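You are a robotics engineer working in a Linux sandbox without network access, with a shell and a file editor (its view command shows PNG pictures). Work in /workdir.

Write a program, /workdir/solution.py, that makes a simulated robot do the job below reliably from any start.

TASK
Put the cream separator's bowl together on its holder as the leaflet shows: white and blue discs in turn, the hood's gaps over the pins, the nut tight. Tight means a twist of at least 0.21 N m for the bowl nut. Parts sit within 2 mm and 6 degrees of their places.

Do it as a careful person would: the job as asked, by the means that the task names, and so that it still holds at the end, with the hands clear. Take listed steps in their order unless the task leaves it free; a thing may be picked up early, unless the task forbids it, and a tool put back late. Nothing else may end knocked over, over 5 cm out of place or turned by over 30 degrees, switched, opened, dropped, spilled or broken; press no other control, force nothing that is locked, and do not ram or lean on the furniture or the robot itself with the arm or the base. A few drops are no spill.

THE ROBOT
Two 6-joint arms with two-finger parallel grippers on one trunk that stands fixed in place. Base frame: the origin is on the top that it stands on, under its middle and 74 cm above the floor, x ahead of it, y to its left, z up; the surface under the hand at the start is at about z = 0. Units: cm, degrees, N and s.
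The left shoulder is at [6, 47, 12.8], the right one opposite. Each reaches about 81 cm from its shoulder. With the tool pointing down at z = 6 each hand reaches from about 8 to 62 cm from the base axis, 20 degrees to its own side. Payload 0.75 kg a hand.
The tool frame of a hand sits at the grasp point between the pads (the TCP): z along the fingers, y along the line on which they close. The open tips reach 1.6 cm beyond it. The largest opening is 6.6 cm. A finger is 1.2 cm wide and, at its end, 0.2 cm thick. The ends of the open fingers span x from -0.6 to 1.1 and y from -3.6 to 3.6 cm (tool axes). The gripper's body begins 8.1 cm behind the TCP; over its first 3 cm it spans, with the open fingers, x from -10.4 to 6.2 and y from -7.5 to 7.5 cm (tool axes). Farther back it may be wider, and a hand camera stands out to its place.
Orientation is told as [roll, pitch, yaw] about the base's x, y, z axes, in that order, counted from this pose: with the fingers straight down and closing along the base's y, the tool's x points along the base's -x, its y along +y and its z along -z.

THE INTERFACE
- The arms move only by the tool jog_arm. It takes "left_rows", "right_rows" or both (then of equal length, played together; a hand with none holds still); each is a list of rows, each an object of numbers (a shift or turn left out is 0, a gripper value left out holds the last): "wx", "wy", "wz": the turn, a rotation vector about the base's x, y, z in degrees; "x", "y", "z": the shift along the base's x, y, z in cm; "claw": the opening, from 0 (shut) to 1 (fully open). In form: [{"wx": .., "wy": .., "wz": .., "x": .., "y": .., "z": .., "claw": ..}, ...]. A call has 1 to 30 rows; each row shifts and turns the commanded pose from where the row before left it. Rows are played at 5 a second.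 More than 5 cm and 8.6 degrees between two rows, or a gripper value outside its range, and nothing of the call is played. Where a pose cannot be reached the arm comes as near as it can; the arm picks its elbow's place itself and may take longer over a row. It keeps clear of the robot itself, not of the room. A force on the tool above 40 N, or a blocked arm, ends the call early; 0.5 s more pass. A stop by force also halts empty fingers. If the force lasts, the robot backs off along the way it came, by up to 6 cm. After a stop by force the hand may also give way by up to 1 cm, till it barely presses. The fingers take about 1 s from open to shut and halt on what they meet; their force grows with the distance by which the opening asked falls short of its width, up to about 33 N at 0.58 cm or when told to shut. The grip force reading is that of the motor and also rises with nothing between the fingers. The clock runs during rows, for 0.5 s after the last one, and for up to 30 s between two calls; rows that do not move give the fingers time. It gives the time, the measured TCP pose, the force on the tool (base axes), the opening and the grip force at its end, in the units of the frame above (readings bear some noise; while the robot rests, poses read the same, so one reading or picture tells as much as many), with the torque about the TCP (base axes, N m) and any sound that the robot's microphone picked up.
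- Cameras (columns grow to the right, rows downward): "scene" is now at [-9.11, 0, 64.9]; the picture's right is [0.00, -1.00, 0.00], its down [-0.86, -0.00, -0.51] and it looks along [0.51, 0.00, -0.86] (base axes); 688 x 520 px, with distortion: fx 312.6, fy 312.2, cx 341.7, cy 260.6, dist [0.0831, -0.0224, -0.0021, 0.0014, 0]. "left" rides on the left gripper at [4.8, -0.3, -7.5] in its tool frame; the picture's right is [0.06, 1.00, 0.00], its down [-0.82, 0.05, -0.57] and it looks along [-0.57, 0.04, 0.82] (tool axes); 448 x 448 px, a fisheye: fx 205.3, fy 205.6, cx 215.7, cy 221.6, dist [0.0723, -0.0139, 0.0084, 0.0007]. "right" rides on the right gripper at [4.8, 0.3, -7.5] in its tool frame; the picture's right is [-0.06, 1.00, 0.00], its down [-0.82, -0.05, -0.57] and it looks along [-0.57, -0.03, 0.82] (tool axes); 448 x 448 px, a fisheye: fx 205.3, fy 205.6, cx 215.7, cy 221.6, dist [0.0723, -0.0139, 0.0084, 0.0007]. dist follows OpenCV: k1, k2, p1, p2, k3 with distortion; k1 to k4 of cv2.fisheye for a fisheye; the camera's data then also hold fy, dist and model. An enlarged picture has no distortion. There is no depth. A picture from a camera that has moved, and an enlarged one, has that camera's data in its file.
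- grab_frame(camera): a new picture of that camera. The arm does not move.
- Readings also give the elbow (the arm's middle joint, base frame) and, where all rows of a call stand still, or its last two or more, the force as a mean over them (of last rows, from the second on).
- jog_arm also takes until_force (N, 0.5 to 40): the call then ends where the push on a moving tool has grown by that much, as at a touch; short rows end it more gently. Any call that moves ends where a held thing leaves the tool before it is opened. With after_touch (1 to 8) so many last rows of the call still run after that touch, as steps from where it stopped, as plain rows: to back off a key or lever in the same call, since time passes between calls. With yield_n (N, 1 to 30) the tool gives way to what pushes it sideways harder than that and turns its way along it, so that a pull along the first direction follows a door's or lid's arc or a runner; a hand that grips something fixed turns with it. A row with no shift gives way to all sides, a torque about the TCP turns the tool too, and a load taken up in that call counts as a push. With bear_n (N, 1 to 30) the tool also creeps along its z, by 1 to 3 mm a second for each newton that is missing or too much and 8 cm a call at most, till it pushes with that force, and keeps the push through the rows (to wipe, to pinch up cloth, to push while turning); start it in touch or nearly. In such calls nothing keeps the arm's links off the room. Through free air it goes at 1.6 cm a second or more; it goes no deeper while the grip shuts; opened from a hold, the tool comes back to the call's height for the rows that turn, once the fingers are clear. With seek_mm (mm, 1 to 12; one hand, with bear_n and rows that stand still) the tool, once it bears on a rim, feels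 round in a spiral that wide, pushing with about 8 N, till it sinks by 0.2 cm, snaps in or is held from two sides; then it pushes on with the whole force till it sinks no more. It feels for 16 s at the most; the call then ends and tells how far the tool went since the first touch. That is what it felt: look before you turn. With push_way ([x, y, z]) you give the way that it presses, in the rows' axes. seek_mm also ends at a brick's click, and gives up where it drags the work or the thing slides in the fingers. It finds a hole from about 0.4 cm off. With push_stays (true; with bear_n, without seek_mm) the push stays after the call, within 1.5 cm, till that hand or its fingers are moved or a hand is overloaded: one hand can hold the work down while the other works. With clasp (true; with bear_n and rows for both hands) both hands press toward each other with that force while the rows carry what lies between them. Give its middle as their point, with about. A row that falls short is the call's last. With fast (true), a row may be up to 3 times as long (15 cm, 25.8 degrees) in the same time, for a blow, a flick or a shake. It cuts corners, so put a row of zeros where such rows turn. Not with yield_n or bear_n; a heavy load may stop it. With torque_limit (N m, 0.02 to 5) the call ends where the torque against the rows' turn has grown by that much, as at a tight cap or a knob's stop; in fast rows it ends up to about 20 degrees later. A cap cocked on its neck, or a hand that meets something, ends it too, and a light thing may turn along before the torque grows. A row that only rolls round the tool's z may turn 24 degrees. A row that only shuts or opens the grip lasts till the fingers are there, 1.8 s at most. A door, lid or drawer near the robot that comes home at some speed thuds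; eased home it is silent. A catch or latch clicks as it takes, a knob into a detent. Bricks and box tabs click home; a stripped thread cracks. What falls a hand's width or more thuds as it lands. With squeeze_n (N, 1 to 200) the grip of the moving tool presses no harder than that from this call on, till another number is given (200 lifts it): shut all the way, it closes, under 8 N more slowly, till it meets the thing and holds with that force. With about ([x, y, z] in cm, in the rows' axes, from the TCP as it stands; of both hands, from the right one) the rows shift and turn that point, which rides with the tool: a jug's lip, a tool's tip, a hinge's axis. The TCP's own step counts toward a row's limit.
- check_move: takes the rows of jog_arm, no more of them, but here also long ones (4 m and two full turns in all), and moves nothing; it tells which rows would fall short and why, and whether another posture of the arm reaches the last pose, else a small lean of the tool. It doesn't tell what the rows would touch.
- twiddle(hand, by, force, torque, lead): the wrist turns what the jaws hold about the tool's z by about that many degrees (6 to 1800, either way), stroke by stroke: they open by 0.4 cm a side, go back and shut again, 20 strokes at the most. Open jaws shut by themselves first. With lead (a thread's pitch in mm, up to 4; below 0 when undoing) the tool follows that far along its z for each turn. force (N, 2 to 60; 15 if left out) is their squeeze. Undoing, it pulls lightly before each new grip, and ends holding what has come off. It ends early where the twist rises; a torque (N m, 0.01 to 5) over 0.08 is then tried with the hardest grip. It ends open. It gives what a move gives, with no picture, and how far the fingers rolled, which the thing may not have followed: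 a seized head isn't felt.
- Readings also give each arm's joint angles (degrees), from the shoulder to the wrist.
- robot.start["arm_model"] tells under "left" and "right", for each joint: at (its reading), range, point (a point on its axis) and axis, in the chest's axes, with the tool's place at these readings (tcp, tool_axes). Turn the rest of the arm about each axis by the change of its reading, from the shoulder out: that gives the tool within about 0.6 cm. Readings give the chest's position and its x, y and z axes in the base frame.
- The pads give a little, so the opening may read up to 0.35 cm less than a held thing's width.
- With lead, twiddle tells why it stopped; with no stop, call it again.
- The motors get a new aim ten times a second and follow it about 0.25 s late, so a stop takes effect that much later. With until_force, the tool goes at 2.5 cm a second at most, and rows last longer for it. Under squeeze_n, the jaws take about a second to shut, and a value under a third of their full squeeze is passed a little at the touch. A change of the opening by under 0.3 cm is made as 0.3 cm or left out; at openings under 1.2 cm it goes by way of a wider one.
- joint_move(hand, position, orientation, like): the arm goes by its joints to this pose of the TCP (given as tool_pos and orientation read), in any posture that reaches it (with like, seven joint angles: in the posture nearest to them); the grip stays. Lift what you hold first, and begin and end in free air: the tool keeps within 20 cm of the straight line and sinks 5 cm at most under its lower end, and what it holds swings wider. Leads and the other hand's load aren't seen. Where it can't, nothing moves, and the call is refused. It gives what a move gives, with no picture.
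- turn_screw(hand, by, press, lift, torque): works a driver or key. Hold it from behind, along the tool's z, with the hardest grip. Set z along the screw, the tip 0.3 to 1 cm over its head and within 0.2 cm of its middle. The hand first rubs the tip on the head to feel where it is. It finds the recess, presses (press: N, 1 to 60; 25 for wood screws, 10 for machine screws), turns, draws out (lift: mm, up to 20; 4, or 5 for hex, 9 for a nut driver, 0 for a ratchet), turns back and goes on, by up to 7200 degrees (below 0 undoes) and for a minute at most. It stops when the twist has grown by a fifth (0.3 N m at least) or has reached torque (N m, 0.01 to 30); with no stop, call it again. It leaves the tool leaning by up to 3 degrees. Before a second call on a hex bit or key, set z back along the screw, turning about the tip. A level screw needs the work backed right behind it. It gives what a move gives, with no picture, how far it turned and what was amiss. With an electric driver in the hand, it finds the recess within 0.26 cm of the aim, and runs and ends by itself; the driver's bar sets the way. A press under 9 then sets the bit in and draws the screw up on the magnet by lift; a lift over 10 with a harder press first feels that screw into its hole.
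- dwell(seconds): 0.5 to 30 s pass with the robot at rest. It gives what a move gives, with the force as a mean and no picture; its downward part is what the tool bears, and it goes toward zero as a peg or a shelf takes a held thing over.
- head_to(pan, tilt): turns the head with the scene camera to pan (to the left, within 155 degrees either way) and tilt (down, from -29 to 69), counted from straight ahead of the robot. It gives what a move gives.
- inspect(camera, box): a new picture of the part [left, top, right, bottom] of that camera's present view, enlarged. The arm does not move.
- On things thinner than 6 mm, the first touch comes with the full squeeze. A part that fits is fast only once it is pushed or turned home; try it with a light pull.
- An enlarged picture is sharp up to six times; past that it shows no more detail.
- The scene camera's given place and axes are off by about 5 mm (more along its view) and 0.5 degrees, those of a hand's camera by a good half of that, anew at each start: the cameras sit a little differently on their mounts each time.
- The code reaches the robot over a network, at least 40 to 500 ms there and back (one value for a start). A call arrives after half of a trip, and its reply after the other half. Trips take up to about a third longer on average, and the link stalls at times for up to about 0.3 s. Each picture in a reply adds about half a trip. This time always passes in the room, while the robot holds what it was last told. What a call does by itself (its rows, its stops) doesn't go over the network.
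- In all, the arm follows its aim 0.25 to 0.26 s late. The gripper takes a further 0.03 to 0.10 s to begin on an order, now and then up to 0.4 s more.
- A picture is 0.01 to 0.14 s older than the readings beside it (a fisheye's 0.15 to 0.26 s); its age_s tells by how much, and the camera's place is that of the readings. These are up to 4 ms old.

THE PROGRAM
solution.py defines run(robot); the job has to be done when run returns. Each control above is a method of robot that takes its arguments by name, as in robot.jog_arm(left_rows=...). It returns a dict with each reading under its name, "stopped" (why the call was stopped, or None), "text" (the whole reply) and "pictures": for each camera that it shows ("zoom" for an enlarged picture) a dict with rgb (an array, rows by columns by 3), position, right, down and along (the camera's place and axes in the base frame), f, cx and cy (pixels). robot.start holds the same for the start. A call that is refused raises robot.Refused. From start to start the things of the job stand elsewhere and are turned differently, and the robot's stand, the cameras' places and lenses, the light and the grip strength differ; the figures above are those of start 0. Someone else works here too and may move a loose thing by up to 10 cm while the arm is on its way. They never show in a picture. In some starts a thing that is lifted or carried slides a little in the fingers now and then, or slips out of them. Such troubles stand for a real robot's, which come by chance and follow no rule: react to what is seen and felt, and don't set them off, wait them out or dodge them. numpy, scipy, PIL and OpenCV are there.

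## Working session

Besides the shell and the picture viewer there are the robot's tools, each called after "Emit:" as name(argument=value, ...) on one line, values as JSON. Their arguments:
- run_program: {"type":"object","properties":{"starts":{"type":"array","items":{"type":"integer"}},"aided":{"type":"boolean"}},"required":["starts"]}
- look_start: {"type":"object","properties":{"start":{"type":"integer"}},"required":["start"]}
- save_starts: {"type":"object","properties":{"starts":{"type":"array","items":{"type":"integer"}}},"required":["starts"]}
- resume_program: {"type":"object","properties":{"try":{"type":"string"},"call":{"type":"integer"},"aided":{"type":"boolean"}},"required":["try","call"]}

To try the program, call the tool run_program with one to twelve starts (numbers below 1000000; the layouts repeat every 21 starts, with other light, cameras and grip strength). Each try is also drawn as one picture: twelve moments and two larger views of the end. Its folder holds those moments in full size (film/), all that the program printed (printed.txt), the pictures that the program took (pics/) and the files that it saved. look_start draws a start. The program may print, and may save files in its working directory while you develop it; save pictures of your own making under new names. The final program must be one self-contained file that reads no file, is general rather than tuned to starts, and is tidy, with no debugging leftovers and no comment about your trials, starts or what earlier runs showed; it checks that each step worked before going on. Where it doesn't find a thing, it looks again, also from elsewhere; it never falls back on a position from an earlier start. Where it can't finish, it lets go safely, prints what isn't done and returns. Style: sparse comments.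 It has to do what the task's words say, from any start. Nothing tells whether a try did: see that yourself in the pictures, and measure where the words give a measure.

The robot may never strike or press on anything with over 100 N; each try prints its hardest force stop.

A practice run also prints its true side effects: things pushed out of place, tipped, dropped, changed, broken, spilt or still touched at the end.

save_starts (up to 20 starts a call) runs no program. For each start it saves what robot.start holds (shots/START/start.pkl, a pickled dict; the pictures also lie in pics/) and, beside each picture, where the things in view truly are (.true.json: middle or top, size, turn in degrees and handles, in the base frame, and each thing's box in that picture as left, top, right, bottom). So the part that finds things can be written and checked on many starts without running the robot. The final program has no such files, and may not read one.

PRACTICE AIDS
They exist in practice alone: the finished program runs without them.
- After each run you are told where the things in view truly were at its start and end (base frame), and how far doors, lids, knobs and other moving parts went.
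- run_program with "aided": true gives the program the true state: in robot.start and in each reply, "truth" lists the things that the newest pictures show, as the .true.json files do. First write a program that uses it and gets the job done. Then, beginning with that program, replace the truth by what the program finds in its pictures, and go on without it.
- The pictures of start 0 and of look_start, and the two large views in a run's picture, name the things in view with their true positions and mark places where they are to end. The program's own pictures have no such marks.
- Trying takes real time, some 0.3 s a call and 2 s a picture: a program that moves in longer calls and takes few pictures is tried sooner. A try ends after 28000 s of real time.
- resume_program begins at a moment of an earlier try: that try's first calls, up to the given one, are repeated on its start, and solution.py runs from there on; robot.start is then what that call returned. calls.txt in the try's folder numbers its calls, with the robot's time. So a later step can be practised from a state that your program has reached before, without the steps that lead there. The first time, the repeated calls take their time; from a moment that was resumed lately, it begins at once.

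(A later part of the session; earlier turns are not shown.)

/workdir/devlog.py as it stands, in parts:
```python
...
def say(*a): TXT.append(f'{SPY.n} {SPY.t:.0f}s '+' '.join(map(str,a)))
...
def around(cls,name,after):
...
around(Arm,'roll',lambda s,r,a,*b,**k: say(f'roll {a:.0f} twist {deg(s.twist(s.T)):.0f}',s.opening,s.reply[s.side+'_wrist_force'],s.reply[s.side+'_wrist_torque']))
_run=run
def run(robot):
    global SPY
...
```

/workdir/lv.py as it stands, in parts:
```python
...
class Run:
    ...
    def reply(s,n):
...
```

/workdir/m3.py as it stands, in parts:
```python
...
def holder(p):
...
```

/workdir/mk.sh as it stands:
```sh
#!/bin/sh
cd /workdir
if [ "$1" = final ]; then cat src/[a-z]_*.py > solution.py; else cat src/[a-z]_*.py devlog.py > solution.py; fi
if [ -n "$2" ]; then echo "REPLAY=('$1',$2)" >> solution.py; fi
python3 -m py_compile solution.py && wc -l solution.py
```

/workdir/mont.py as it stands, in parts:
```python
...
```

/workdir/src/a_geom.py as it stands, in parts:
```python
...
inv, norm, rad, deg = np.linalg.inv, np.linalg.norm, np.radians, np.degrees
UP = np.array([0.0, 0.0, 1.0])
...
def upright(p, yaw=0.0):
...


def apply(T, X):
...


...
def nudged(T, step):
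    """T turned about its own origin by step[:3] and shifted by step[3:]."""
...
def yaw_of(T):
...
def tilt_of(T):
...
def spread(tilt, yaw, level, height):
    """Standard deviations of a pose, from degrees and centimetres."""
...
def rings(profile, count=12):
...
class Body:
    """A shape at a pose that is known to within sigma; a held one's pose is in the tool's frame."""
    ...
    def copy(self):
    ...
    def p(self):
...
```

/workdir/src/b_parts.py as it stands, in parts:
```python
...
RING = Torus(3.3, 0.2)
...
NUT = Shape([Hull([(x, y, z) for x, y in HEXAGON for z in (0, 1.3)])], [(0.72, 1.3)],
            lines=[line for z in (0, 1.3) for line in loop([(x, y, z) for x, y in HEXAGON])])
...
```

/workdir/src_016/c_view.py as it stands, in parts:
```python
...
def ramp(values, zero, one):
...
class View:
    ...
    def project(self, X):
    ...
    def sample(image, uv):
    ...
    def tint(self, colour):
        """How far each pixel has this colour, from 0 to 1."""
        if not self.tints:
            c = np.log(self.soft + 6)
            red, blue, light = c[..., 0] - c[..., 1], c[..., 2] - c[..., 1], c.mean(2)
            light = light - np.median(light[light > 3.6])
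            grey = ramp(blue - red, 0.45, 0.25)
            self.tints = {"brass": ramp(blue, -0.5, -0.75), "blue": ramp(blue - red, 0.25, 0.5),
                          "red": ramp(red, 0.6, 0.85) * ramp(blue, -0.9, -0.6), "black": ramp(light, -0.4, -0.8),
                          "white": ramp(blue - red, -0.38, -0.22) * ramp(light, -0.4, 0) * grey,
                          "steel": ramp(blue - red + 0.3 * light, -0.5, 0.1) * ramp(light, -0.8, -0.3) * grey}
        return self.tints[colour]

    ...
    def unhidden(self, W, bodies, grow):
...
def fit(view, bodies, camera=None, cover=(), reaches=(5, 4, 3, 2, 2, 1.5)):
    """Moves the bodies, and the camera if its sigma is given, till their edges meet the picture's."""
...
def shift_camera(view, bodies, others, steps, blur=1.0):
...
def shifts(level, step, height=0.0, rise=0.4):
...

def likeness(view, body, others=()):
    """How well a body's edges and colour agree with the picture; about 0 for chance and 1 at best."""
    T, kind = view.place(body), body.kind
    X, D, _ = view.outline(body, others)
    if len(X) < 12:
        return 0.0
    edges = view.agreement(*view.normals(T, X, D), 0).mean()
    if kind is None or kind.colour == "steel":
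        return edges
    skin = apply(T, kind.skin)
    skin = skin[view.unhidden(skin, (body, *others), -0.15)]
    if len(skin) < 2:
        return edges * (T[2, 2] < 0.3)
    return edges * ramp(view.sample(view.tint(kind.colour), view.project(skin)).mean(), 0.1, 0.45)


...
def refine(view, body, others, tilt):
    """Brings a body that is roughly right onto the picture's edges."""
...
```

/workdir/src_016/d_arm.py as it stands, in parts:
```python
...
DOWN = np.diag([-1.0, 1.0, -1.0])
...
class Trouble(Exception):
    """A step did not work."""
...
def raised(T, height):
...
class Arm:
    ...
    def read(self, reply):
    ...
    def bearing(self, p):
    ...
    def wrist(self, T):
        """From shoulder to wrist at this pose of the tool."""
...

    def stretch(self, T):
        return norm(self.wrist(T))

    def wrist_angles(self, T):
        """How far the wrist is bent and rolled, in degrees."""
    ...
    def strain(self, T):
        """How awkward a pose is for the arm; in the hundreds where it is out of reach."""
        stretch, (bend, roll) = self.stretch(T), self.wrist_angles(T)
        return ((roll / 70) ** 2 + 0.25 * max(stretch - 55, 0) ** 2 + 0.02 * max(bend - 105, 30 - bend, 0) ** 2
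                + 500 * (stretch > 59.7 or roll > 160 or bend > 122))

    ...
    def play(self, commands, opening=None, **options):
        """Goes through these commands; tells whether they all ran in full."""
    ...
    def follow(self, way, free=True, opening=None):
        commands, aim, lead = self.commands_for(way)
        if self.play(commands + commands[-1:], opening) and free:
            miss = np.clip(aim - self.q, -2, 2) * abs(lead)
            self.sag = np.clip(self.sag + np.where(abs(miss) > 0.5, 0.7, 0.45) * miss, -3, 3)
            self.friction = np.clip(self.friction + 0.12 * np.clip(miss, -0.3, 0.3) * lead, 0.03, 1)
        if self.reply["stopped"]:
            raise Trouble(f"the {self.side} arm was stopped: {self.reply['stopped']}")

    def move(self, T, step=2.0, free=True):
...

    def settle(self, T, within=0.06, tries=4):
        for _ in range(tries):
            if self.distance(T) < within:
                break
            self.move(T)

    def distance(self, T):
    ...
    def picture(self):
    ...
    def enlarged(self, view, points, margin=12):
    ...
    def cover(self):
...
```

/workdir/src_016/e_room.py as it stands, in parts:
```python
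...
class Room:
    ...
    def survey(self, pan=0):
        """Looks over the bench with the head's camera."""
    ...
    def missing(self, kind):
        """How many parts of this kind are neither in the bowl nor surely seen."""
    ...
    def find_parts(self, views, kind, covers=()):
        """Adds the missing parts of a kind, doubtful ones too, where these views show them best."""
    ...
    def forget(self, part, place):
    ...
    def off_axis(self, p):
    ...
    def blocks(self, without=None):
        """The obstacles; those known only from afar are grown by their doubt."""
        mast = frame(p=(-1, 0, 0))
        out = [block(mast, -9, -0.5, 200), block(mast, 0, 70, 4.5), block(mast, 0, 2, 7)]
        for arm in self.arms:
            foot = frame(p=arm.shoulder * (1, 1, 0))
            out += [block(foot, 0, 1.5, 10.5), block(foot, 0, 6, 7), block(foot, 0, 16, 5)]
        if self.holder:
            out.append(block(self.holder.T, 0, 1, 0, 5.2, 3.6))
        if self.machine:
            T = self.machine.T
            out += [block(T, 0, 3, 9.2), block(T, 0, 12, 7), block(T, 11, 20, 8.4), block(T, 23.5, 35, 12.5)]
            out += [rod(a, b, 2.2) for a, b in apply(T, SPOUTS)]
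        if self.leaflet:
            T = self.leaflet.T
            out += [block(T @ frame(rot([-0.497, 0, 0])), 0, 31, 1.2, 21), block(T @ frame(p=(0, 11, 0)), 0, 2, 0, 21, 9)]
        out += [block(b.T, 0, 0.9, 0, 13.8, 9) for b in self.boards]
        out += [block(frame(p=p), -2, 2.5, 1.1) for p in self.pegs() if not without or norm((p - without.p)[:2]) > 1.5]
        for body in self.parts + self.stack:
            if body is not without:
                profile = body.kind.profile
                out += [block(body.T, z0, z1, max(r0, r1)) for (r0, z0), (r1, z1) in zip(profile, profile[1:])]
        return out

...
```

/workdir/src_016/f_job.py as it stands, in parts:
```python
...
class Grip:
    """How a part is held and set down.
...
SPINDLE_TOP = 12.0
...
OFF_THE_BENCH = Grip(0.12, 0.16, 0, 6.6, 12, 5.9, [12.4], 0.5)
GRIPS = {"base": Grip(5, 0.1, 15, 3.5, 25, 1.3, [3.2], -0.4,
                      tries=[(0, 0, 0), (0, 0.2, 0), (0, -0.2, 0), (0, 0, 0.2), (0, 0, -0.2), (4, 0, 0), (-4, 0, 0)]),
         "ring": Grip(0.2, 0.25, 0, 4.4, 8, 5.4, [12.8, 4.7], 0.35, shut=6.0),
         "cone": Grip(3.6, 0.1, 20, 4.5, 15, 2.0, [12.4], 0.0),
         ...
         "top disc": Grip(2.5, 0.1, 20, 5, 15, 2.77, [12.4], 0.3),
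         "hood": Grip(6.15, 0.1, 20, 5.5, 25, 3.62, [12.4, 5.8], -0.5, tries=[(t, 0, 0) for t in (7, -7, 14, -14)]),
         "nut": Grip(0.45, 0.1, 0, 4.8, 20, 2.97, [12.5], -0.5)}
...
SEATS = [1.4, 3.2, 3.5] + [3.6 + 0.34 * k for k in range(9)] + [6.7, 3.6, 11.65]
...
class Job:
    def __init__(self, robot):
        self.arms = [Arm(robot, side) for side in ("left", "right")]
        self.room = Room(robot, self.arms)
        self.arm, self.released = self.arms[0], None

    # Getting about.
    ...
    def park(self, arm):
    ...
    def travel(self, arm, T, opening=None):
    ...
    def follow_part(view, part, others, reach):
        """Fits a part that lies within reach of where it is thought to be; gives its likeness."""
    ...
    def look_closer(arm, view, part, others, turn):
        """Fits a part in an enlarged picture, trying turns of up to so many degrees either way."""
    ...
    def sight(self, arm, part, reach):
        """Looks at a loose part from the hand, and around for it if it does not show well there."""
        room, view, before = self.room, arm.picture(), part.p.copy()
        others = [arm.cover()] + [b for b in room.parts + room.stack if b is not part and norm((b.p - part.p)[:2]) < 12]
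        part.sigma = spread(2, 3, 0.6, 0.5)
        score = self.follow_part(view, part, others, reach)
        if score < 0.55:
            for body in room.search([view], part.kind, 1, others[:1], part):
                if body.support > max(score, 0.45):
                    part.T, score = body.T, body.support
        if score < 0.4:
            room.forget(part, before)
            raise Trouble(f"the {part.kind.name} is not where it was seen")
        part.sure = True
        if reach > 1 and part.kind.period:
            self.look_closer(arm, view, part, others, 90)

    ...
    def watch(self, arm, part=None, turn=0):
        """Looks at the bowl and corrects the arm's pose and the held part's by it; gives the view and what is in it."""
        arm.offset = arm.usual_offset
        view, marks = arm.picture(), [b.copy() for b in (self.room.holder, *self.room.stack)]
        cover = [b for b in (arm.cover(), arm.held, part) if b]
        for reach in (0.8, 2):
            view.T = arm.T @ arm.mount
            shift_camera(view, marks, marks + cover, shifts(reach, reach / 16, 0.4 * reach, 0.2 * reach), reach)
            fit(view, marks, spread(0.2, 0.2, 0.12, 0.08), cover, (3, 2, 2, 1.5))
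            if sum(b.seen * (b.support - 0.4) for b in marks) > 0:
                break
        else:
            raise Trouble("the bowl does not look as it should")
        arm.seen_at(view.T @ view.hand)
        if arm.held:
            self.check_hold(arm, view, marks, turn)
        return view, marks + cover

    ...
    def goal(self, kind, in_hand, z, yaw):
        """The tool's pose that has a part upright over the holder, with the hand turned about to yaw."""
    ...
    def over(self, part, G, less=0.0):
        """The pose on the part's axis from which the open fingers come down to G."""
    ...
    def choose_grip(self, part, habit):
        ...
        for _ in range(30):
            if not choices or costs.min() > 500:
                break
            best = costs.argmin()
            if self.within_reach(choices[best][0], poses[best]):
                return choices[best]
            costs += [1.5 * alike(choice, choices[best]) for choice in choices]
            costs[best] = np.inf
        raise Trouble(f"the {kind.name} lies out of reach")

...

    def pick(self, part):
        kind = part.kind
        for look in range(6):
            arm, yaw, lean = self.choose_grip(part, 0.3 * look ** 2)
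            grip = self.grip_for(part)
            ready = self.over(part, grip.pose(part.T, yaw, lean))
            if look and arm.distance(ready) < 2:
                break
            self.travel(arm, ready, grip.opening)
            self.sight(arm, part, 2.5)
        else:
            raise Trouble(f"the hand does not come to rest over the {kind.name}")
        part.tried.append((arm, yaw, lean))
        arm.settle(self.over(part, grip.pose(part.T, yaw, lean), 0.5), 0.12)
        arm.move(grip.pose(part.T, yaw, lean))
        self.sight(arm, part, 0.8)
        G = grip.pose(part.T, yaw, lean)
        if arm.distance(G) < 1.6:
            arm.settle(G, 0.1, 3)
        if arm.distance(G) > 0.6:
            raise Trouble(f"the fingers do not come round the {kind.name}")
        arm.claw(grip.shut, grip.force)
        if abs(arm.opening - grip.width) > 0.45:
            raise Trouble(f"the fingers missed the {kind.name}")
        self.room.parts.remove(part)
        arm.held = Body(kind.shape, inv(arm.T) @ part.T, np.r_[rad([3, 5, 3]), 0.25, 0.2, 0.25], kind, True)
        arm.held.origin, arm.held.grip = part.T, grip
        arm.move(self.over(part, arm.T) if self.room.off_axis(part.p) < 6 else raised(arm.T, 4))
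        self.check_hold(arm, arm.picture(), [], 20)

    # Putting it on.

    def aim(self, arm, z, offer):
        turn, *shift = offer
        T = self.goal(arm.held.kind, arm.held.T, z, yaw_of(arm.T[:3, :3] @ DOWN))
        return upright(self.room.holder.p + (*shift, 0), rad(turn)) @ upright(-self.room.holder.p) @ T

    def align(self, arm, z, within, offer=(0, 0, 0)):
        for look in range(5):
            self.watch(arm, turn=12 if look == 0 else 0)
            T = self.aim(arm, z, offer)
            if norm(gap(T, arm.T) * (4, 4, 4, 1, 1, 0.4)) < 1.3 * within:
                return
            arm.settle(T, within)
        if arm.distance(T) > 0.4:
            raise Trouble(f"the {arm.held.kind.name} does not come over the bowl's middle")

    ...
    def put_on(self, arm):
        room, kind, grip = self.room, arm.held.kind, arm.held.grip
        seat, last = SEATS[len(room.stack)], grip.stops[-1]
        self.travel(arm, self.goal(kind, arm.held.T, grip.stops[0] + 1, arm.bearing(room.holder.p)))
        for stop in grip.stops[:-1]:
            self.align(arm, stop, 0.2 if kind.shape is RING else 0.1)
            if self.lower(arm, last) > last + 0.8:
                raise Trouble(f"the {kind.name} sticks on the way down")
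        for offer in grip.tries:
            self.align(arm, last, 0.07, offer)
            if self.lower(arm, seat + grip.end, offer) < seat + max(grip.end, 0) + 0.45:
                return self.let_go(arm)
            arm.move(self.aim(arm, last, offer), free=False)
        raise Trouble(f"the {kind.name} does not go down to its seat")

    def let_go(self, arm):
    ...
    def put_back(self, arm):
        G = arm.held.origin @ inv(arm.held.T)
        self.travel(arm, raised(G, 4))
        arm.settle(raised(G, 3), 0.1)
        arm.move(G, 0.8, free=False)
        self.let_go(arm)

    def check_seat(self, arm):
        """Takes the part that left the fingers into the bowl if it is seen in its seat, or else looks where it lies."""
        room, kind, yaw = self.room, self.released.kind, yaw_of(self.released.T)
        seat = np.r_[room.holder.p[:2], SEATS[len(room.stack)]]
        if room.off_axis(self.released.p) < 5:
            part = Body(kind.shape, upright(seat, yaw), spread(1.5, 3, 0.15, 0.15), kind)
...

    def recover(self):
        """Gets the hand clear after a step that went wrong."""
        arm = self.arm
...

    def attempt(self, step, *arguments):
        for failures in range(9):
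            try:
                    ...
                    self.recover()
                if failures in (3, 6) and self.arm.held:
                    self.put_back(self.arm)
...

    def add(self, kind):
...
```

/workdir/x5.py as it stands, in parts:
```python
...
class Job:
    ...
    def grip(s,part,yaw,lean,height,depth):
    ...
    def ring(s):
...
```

```bash
cd /workdir && python3 - <<'EOF'
import re
def sub(path, a, b, n=1):
    s=open(path).read()
    assert s.count(a)==n, (path, a, s.count(a))
    open(path,'w').write(s.replace(a,b))
C,D,E,F='src/c_view.py','src/d_arm.py','src/e_room.py','src/f_job.py'
# A
sub(C,'''            light = light - np.median(light[light > 3.6])
            grey = ramp(blue - red, 0.45, 0.25)
            self.tints = {"brass": ramp(blue, -0.5, -0.75), "blue": ramp(blue - red, 0.25, 0.5),
                          "red": ramp(red, 0.6, 0.85) * ramp(blue, -0.9, -0.6), "black": ramp(light, -0.4, -0.8),
                          "white": ramp(blue - red, -0.38, -0.22) * ramp(light, -0.4, 0) * grey,
                          "steel": ramp(blue - red + 0.3 * light, -0.5, 0.1) * ramp(light, -0.8, -0.3) * grey}
''','''            lit = light >= min(3.6, light.max())
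            light = light - np.median(light[lit])
            cool = blue - red - np.clip(np.median((blue - red)[lit]) + 0.43, -0.2, 0)
            grey = ramp(cool, 0.45, 0.25)
            self.tints = {"brass": ramp(blue, -0.5, -0.75), "blue": ramp(cool, 0.25, 0.5),
                          "red": ramp(red, 0.6, 0.85) * ramp(blue, -0.9, -0.6), "black": ramp(light, -0.4, -0.8),
                          "white": ramp(cool, -0.38, -0.22) * ramp(light, -0.4, 0) * grey,
                          "steel": ramp(cool + 0.3 * light, -0.5, 0.1) * ramp(light, -0.8, -0.3) * grey}
''')
sub(C,'view.project(skin)).mean(), 0.1, 0.45)','view.project(skin)).mean(), 0.05, 0.35)')
sub(C,'''def likeness(view, body, others=()):''','''def darken_ring(view, ring, others):
    """Shifts a ring on its level to where its cord lies darkest."""
    core, steps = apply(ring.T, rings([(RING.radius, RING.cord)], 60)), shifts(1.2, 0.04)
    core = core[view.unhidden(core + UP * RING.cord, others, 0.2)]
    if len(core):
        tone = view.sample(view.tone, view.project(core + steps[:, None, 3:])).mean((1, 2))
        ring.T = nudged(ring.T, steps[tone.argmin()])


def likeness(view, body, others=()):''')
# B
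sub(D,'''    def stretch(self, T):
        return norm(self.wrist(T))
''','''    def stretch(self, T):
        """How far the wrist is from the shoulder by the elbow's reading."""
        return norm(self.wrist(T)) + 0.18 * self.usual_offset[2]
''')
sub(D,'''0.25 * max(stretch - 55, 0) ** 2''','''0.5 * max(stretch - 54, 0) ** 2''')
sub(D,'''stretch > 59.7''','''stretch > 59.2''')
sub(D,'''        if self.play(commands + commands[-1:], opening) and free:
''','''        if self.play(commands + commands[-1:], opening) and free and norm(self.reply[self.side + "_wrist_force"]) < 18:
''')
# C
sub(D,'''    def settle(self, T, within=0.06, tries=4):''','''    def descend(self, T):
        """Goes down to a pose, at last in short strides that steer against sideways drift."""
        height, trim = self.T[2, 3] - T[2, 3], np.zeros(6)
        stops = np.arange(min(round(height / 0.7) - 1, 4), 0, -1) * 0.7
        for stop in (*stops, 0):
            self.move(nudged(raised(T, stop), trim), 1.5 if height > stop + 1.5 else 0.8, free=False)
            trim[3:5], height = np.clip(trim[3:5] + 0.8 * (T - self.T)[:2, 3], -0.4, 0.4), stop

    def settle(self, T, within=0.06, tries=4):''')
sub(F,'''        T = self.aim(arm, z, offer)
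        arm.move(T, np.clip(arm.distance(T) / 5, 0.4, 1.5), free=False)
        self.watch(arm)
''','''        arm.descend(self.aim(arm, z, offer))
        self.watch(arm)
''')
# E F H
sub(F,'''GRIPS = {"base": Grip(5, 0.1, 15, 3.5, 25, 1.3, [3.2], -0.4,
                      tries=[(0, 0, 0), (0, 0.2, 0), (0, -0.2, 0), (0, 0, 0.2), (0, 0, -0.2), (4, 0, 0), (-4, 0, 0)]),
         "ring": Grip(0.2, 0.25, 0,''','''FEELING = [(0, 0, 0), (0, 0.2, 0), (0, -0.2, 0), (0, 0, 0.2), (0, 0, -0.2), (6, 0, 0), (-6, 0, 0)]
GRIPS = {"base": Grip(5, 0.1, 15, 3.5, 200, 1.3, [3.2], -0.4, tries=FEELING),
         "ring": Grip(0.2, 0.18, 0,''')
sub(F,'''"hood": Grip(6.15, 0.1, 20, 5.5, 25, 3.62, [12.4, 5.8], -0.5, tries=[(t, 0, 0) for t in (7, -7, 14, -14)]),''',
'''"hood": Grip(6.15, 0.1, 20, 5.5, 200, 3.62, [12.4, 5.8], -0.5, tries=FEELING),''')
sub(F,'''        turn, *shift = offer
        T = self.goal(arm.held.kind, arm.held.T, z, yaw_of(arm.T[:3, :3] @ DOWN))
        return upright(self.room.holder.p + (*shift, 0), rad(turn)) @ upright(-self.room.holder.p) @ T
''','''        (turn, *shift), holder = offer, self.room.holder.T
        T = self.goal(arm.held.kind, arm.held.T, z, yaw_of(arm.T[:3, :3] @ DOWN))
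        if arm.strain(T) > 500:
            raise Trouble(f"the {arm.held.kind.name} has slid too far in the fingers")
        return holder @ upright((*shift, 0), rad(turn)) @ inv(holder) @ T
''')
# I
sub(F,'''        for reach in (0.8, 2):
            view.T = arm.T @ arm.mount
            shift_camera(view, marks, marks + cover, shifts(reach, reach / 16, 0.4 * reach, 0.2 * reach), reach)
            fit(view, marks, spread(0.2, 0.2, 0.12, 0.08), cover, (3, 2, 2, 1.5))
''','''        for reach in (0, 0.8, 2) if arm.held else (0.8, 2):
            view.T = arm.T @ arm.mount
            if reach:
                shift_camera(view, marks, marks + cover, shifts(reach, reach / 16, 0.4 * reach, 0.2 * reach), reach)
            fit(view, marks, spread(0.1, 0.1, 0.05, 0.05) * (2 if reach else 1), cover, (3, 2, 2, 1.5))
''')
# G
sub(F,'''        raise Trouble(f"the {kind.name} lies out of reach")''','''        room.forget(part, part.p)
        raise Trouble(f"the {kind.name} lies out of reach")''')
# put back
sub(F,'''        self.arm, self.released = self.arms[0], None
''','''        self.arm, self.taken, self.released = self.arms[0], None, None
''')
sub(F,'''    def pick(self, part):
        kind = part.kind
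''','''    def pick(self, part):
        kind, in_bowl = part.kind, self.room.off_axis(part.p) < 5
''')
sub(F,'''        if abs(arm.opening - grip.width) > 0.45:
            raise Trouble(f"the fingers missed the {kind.name}")
        self.room.parts.remove(part)
        arm.held = Body(kind.shape, inv(arm.T) @ part.T, np.r_[rad([3, 5, 3]), 0.25, 0.2, 0.25], kind, True)
        arm.held.origin, arm.held.grip = part.T, grip
        arm.move(self.over(part, arm.T) if self.room.off_axis(part.p) < 6 else raised(arm.T, 4))
''','''        if abs(arm.opening - grip.width) > 0.45:
            if in_bowl:
                self.room.parts.remove(part)
                self.released = part
            raise Trouble(f"the fingers missed the {kind.name}")
        self.room.parts.remove(part)
        arm.held = Body(kind.shape, inv(arm.T) @ part.T, np.r_[rad([3, 5, 3]), 0.25, 0.2, 0.25], kind, True)
        arm.held.grip, self.taken = grip, self.taken if in_bowl and self.taken else part
        arm.move(self.over(part, arm.T) if in_bowl else raised(arm.T, 4))
''')
sub(F,'''        self.travel(arm, self.goal(kind, arm.held.T, grip.stops[0] + 1, arm.bearing(room.holder.p)))
        for stop''','''        above = self.goal(kind, arm.held.T, grip.stops[0] + 1, arm.bearing(room.holder.p))
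        if arm.strain(above) > 500:
            self.put_back(arm)
            raise Trouble(f"the {kind.name} needs another grip")
        self.travel(arm, above)
        for stop''')
sub(F,'''        G = arm.held.origin @ inv(arm.held.T)
        self.travel(arm, raised(G, 4))
        arm.settle(raised(G, 3), 0.1)
        arm.move(G, 0.8, free=False)
        self.let_go(arm)
''','''        """Sets the held part down where it was taken from."""
        G = self.taken.T @ inv(arm.held.T)
        self.travel(arm, raised(G, 4))
        arm.settle(raised(G, 3), 0.1)
        arm.descend(G)
        self.let_go(arm)
        self.room.parts.append(self.taken)
        self.released = None
''')
sub(F,'''        for failures in range(9):''','''        for failures in range(12):''')
sub(F,'''failures in (3, 6) and''','''failures in (4, 8) and''')
# D
sub(F,'''        room, view, before = self.room, arm.picture(), part.p.copy()
        others''','''        if part.shape is RING and self.room.off_axis(part.p) < 1.5:
            return self.watch(arm, part)
        room, view, before = self.room, arm.picture(), part.p.copy()
        others''')
s=open(F).read()
a=s.index('    def check_seat(self, arm):'); b=s.index('    def recover(self):')
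s=s[:a]+'''    def ring_seated(self, arm, view, ring, others):
        """Whether the ring lies round the base's step and does not ride on it."""
        view, base = arm.enlarged(view, apply(ring.T, ring.kind.bulk)), others[1]
        ring.sigma, base.sigma = spread(0, 0, 0.2, 0), spread(0, 1, 0.2, 0)
        darken_ring(view, ring, others)
        fit(view, [ring], None, others, (4, 3, 2))
        fit(view, [base], None, others, (5, 3, 2))
        ring.support = likeness(view, ring, others)
        return ring.support > 0.35 and norm((ring.p - base.p)[:2]) < 0.19

    def seated(self, arm, view, part, others):
        """Fits a part that ought to be in its seat; tells whether it is."""
        if part.shape is RING:
            return self.ring_seated(arm, view, part, others)
        height = part.p[2]
        fit(view, [part], None, others, (3, 2, 2, 1.5))
        shown = likeness(view, part, others) > 0.35
        if shown and part.kind.period:
            self.look_closer(arm, view, part, others, 30 if part.shape is NUT else 10)
            shown = part.support > 0.5
        part.support = likeness(view, part, others)
        return shown and part.p[2] < height + 0.5 and self.room.off_axis(part.p) < 0.4 and tilt_of(part.T) < 5

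    def check_seat(self, arm):
        """Takes the part that left the fingers into the bowl if it is seen in its seat, or else looks where it lies."""
        room, kind, yaw = self.room, self.released.kind, yaw_of(self.released.T)
        seat = np.r_[room.holder.p[:2], SEATS[len(room.stack)]]
        if room.off_axis(self.released.p) < 5:
            part = Body(kind.shape, upright(seat, yaw), spread(1.5, 3, 0.15, 0.15), kind)
            view, others = self.watch(arm, part)
            others.remove(part)
            if self.seated(arm, view, part, others):
                part.T, part.sigma = upright(seat, yaw_of(part.T)), spread(0.2, 0.5, 0.03, 0.02)
                room.stack.append(part)
                self.released = None
                return
            for height in np.arange(seat[2] + 0.6, SPINDLE_TOP + 0.5, 1.2):
                body = Body(kind.shape, upright(np.r_[seat[:2], height], yaw), spread(4, 3, 0.4, 0.5), kind)
                self.follow_part(view, body, others, 0.8)
                refine(view, body, others, 10)
                body.support = likeness(view, body, others)
                part = max(part, body, key=lambda b: b.support)
            if part.support > 0.45:
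                part.sure, part.tried = True, []
                room.parts.append(part)
        self.released = None
        if room.missing(kind):
            room.fallen.add(kind)
            room.find_parts([arm.picture()], kind, [arm.cover()])
        if room.missing(kind):
            self.park(arm)
            room.survey()
        raise Trouble(f"the {kind.name} is not in its seat")

'''+s[b:]
open(F,'w').write(s)
sub(E,'''        for body in self.parts + self.stack:
            if body is not without:''','''        for body in self.parts + ([] if without and self.off_axis(without.p) < 3 else self.stack):
            if body is not without:''')
EOF
grep -n "blocks(" src/*.py | head -20; cat fake.py | head -80
```

```text
src/a_geom.py:87:    def blocks(self, X, eye, grow):
src/a_geom.py:111:    def blocks(self, X, eye, grow):
src/a_geom.py:127:            out[near] = solid.blocks(X[near], eye, grow)
src/e_room.py:149:    def blocks(self, without=None):
src/e_room.py:175:        A, balls, blocks = arm.T, arm.balls(), self.blocks()
src/f_job.py:201:                if abs(p[1]) < 62 and clearance(room.blocks(), [T], arm.balls()).min() > 3:
src/f_job.py:245:            free = clearance(room.blocks(part), np.concatenate(poses), balls).reshape(len(poses), 3, -1).min(1)
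"""kinematic stand-in, to exercise the control flow"""
import sys,random,time,traceback
import lv,dev,lay
from dev import *
n=int(sys.argv[1]); noise=float(sys.argv[2]); random.seed(int(sys.argv[3]) if len(sys.argv)>3 else 0)
L=pickle.load(open(f'runs/011_start{n}/log.pkl','rb')); R14=lv.Run('014_start0')
hand=lv.unpack(R14.calls[R14.pic(400)]['r'])['pictures']; hand=list(hand.values())[0]; zoom=lv.unpack(R14.calls[409]['r'])['pictures']['zoom']
rooms=pickle.load(open('rooms.pkl','rb'))
class Fake:
    Refused=KeyError
    def __init__(s):
        s.start=L[0]['r']; s.r=dict(s.start,stopped=None,text=''); s.K={k:Arm(s,k) for k in('left','right')}; s.cmd={k:a.command for k,a in s.K.items()}; s.n=0; s.rows=0; s.turned=0
    def jog_arm(s,left_rows=None,right_rows=None,**o):
        k='left' if left_rows else 'right'; rows=left_rows or right_rows; a=s.K[k]; s.n+=1; assert len(rows)<=30; s.rows+=len(rows); s.r=dict(s.r,stopped=None)
        for r in rows:
            st=np.array([r.get(x,0) for x in('wx','wy','wz','x','y','z')]); assert norm(st[:3])<=8.6 and norm(st[3:])<=5,st
            s.cmd[k]=nudged(s.cmd[k],np.r_[rad(st[:3]),st[3:]]); q=a.inverse(s.cmd[k],a.q); m,h=a.band(a.q); a.q=np.clip(a.q,q-m-h,q-m+h)
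            if 'claw' in r:
                s.r[k+'_opening']=r['claw']*6.6
                if 'squeeze_n' in o: s.r[k+'_opening']=WIDTH[0]
            if 'torque_limit' in o: s.turned+=norm(st[:3])
        if (a.q<RANGE[k][:,0]).any() or (a.q>RANGE[k][:,1]).any(): print('   LIMIT',k,a.q)
        if 'torque_limit' in o and s.turned>2000: s.r['stopped']='torque'
        s.r[k+'_wrist_torque']=[0,0,.1 if s.turned<2000 else .7]
        T=a.forward(a.q)[0]; s.r[k+'_tool_pos']=T[:3,3]; s.r[k+'_orientation']=Rotation.from_matrix(T[:3,:3]@DOWN).as_euler('xyz',degrees=True)
        q=np.zeros(7); q[JOINTS]=a.q; s.r[k+'_joint angles']=q
        if random.random()<noise*.05: s.r['stopped']='noise'; s.cmd[k]=T
        if s.r['stopped']: s.cmd[k]=T
        return s.r
    def check_move(s,**k): assert len(list(k.values())[0])<=30; return dict(text='would fall short' if random.random()<noise else '')
    def grab_frame(s,camera): return dict(pictures={camera:hand})
    def inspect(s,camera,box): return dict(pictures={'zoom':zoom})
    def head_to(s,**k): pass
WIDTH=[0]; RANGE={k:np.array(L[0]['r']['arm_model'][k]['range'])[JOINTS] for k in('left','right')}
def ffit(view,bodies,*a,**k):
    for b in bodies:
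        b.support,b.seen=(0.9 if random.random()>noise*.3 else 0),100
        if b.kind: WIDTH[0]=GRIPS[b.kind.name].width if b.kind.name in GRIPS else 0
        if b.kind and b.kind.name=='nut' and F.turned>2000: b.T[2,3]=10.8
dev.fit=ffit; dev.shift_body=dev.shift_camera=dev.turn_body=lambda *a,**k:None
dev.likeness=lambda *a: .9 if random.random()>noise else .1
def ffind(views,kind,level=0,tilts=0,count=1,known=(),covers=()):
    out=[]
    for k,T,sure in rooms[n]['parts']:
        if k==kind.name and all(norm(T[:2,3]-b.p[:2])>2 for b in known) and random.random()>noise: b=Body(kind.shape,T.copy(),kind=kind); b.support=.9; out.append(b)
    if kind is HOLDER_KIND: b=Body(HOLDER,rooms[n]['holder'],kind=kind); b.support=.9; out=[b]
    return out[:count]
dev.find=ffind
Room.find_machine=lambda s,w: Body(MACHINE,rooms[n]['machine']); Room.find_leaflet=lambda s,w: Body(LEAFLET,rooms[n]['leaflet'])
Room.enlarged=lambda s,w,p:w
_cg=Job.choose_grip
def cg(s,part,habit):
    r=_cg(s,part,habit); G=s.grip_for(part).pose(part.T,*r[1:])
    if not habit and 'disc' not in part.kind.name and not noise: print('  ',part.kind.name,part.p[:2],r[0].side,'twist %.0f lean %d bend %.0f roll %.0f'%(deg(r[0].twist(G)),r[2],*r[0].wrist_angles(G)),r[0].inverse(G,r[0].inverse(r[0].arc(r[0].T,G)[len(r[0].arc(r[0].T,G))//2],r[0].q)).round())
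    return r
Job.choose_grip=cg
F=Fake(); t0=time.time(); dev.run(F); print(n,'calls',F.n,'rows',F.rows,'cpu %.0f'%(time.time()-t0))
```

```bash
cd /workdir && export OMP_NUM_THREADS=1 && python3 - <<'EOF'
s=open('devlog.py').read()
s=s.replace("_run=run\n","""def _rs(s,r,arm,view,ring,others):
    tr={t['name']:np.array(t['centre']) for t in SPY.truth or []}
    say('ring seated',r,(ring.p-others[1].p)[:2],f'L {ring.support:.2f}',*(['true',(tr['sealing ring']-tr['bowl base'])[:2],tr['sealing ring'][2]] if 'sealing ring' in tr and 'bowl base' in tr else []))
around(Job,'ring_seated',_rs)
around(Job,'put_back',lambda s,r,arm: say('put back'))
_run=run
""")
open('devlog.py','w').write(s)
EOF
cat dev.py | head -30; ./mk.sh; (time python3 fake.py 11 0 2) 2>&1 | tail -15; python3 fake.py 16 0.25 2 2>&1 | tail -25
```

```text
import glob,pickle,json,sys
for _f in sorted(glob.glob('/workdir/src/[a-f]_*.py')): exec(compile(open(_f).read(),_f,'exec'))
from mont import mont
np.set_printoptions(precision=2,suppress=True,linewidth=170)
def draw(v,bodies,cover=(),z=2,gamma=.8,crop=None):
    im=cv2.resize((255*(v.rgb[...,::-1]/255.)**gamma).astype(np.uint8),None,fx=z,fy=z,interpolation=cv2.INTER_CUBIC)
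    al=[]
    for b in bodies:
        X,D,E=v.outline(b,[*bodies,*cover])
        if not len(X): continue
        uv=v.project(apply(v.place(b),X)); al.append(uv)
        for u in uv: cv2.circle(im,tuple(np.round(((u+.5)*z-.5)*8).astype(int)),6,(255,0,255) if b.held else (0,255,0),-1,cv2.LINE_AA,3)
    if crop is not None:
        c=(v.project(np.array(crop[0],float))*z).astype(int); h=crop[1]
        im=cv2.getRectSubPix(im,(2*h,2*h),(float(c[0]),float(c[1])))
    return im
def ori(o): return Rotation.from_euler('xyz',o,degrees=True).as_matrix()@np.diag([-1.,1,-1])
def shapefit(make,p0,obs,sig,reaches=(5,4,3,3,2,2,2),free=None):
    """obs: list of (view, fn(shape)->(bodies, index of body, camera sigma, cover))"""
    p=np.array(p0,float)
    for reach in reaches:
        A=np.diag(1/np.array(sig)**2); B=-A@(p-p0)
        for v,bodies,idx,cam,cover in obs:
            for i in idx: bodies[i].shape=make(p)
            fit(v,bodies,cam,cover,(reach,reach))
            for i in idx:
                b=bodies[i]; T=v.place(b); eye=apply(inv(T),v.T[:3,3])
                X,D,E=v.outline(b,[*bodies,*cover])
                if len(X)<5: continue
                uv,n=v.normals(T,X,D); off,st=v.crossings(uv,n,reach)
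1792 solution.py
Setback: the ring is not in its seat
   ring [22.41 -8.28] right twist 3 lean 0 bend 62 roll 3 [67. 20. 99.  0. 62. -3.]
Setback: the ring is not in its seat
   ring [22.41 -8.36] right twist 3 lean 0 bend 62 roll 3 [67. 19. 99.  0. 61. -3.]
Setback: the ring is not in its seat
   ring [22.37 -8.4 ] right twist 3 lean 0 bend 62 roll 3 [67. 19. 99.  0. 61. -3.]
Setback: the ring is not in its seat
   ring [22.41 -8.28] right twist 3 lean 0 bend 62 roll 3 [67. 20. 99.  0. 62. -3.]
Setback: the ring is not in its seat
Not done: ring, cone, white disc, blue disc, white disc, blue disc, white disc, blue disc, white disc, blue disc, white disc, top disc, hood, nut (the ring is not in its seat)
11 calls 254 rows 1432 cpu 13

real	0m14.280s
user	0m13.646s
sys	0m0.311s
Setback: the ring is not in its seat
Setback: the ring is not in its seat
Setback: the fingers do not come round the ring
Setback: the ring is not in its seat
Setback: the ring is not in its seat
Setback: the right arm was stopped: noise
Setback: the ring does not show in the fingers
Setback: the ring is not in its seat
Setback: the fingers do not come round the ring
Setback: the ring does not show in the fingers
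Setback: the ring is not in its seat
Setback: the ring is not where it was seen
Not done: ring, cone, white disc, blue disc, white disc, blue disc, white disc, blue disc, white disc, blue disc, white disc, top disc, hood, nut (the ring is not where it was seen)
16 calls 189 rows 1304 cpu 12
```

```bash
cd /workdir && export OMP_NUM_THREADS=1 && sed -i 's/dev.fit=ffit; dev.shift_body=/dev.fit=ffit; dev.darken_ring=dev.shift_body=/' fake.py && python3 fake.py 11 0 2 2>&1 | tail -8; for s in 1 2 3; do python3 fake.py 16 0.15 $s 2>&1 | sort | uniq -c | sort -rn | head -30; done
```

```text
   base [13.73 35.14] left twist -138 lean 25 bend 66 roll 143 [  58.  -37.  155.    3.   64. -143.]
   ring [ 18.66 -55.98] right twist -5 lean 0 bend 51 roll 4 [-36. -25. 156.   0.  49.   4.]
   cone [34.69 32.87] left twist 27 lean 30 bend 28 roll 70 [ 38.  -8. 142. -41.  27.  72.]
   hood [ 31.02 -58.81] right twist -25 lean 20 bend 43 roll 43 [-17. -19. 141. -16.  41.  43.]
   nut [ 40.28 -53.83] right twist 38 lean 30 bend 30 roll 92 [-25.   4. 136.  51.  30. -94.]
11 calls 328 rows 2768 cpu 20
      4 Setback: the nut does not show on the spindle
      1 Setback: the white disc does not show in the fingers
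      1 Setback: the right arm was stopped: noise
      1 Setback: the nut does not show in the fingers
      1 Setback: the left arm was stopped: noise
      1 Setback: the fingers do not come round the white disc
      1 Setback: the blue disc is not in its seat
      1 Setback: the blue disc does not show in the fingers
      1 16 calls 388 rows 3039 cpu 25
      3 Setback: the nut does not show on the spindle
      2 Setback: the white disc is not in its seat
      1 Setback: the top disc is not where it was seen
      1 Setback: the left arm was stopped: noise
      1 Setback: the fingers do not come round the white disc
      1 Setback: the cone is not in its seat
      1 Setback: the blue disc is not in its seat
      1 16 calls 441 rows 3399 cpu 28
      4 Setback: the nut does not show on the spindle
      2 Setback: the base is not in its seat
      2 Setback: the base does not show in the fingers
      1 Setback: the nut is not in its seat
      1 Setback: the left arm was stopped: noise
      1 16 calls 429 rows 3279 cpu 28
```

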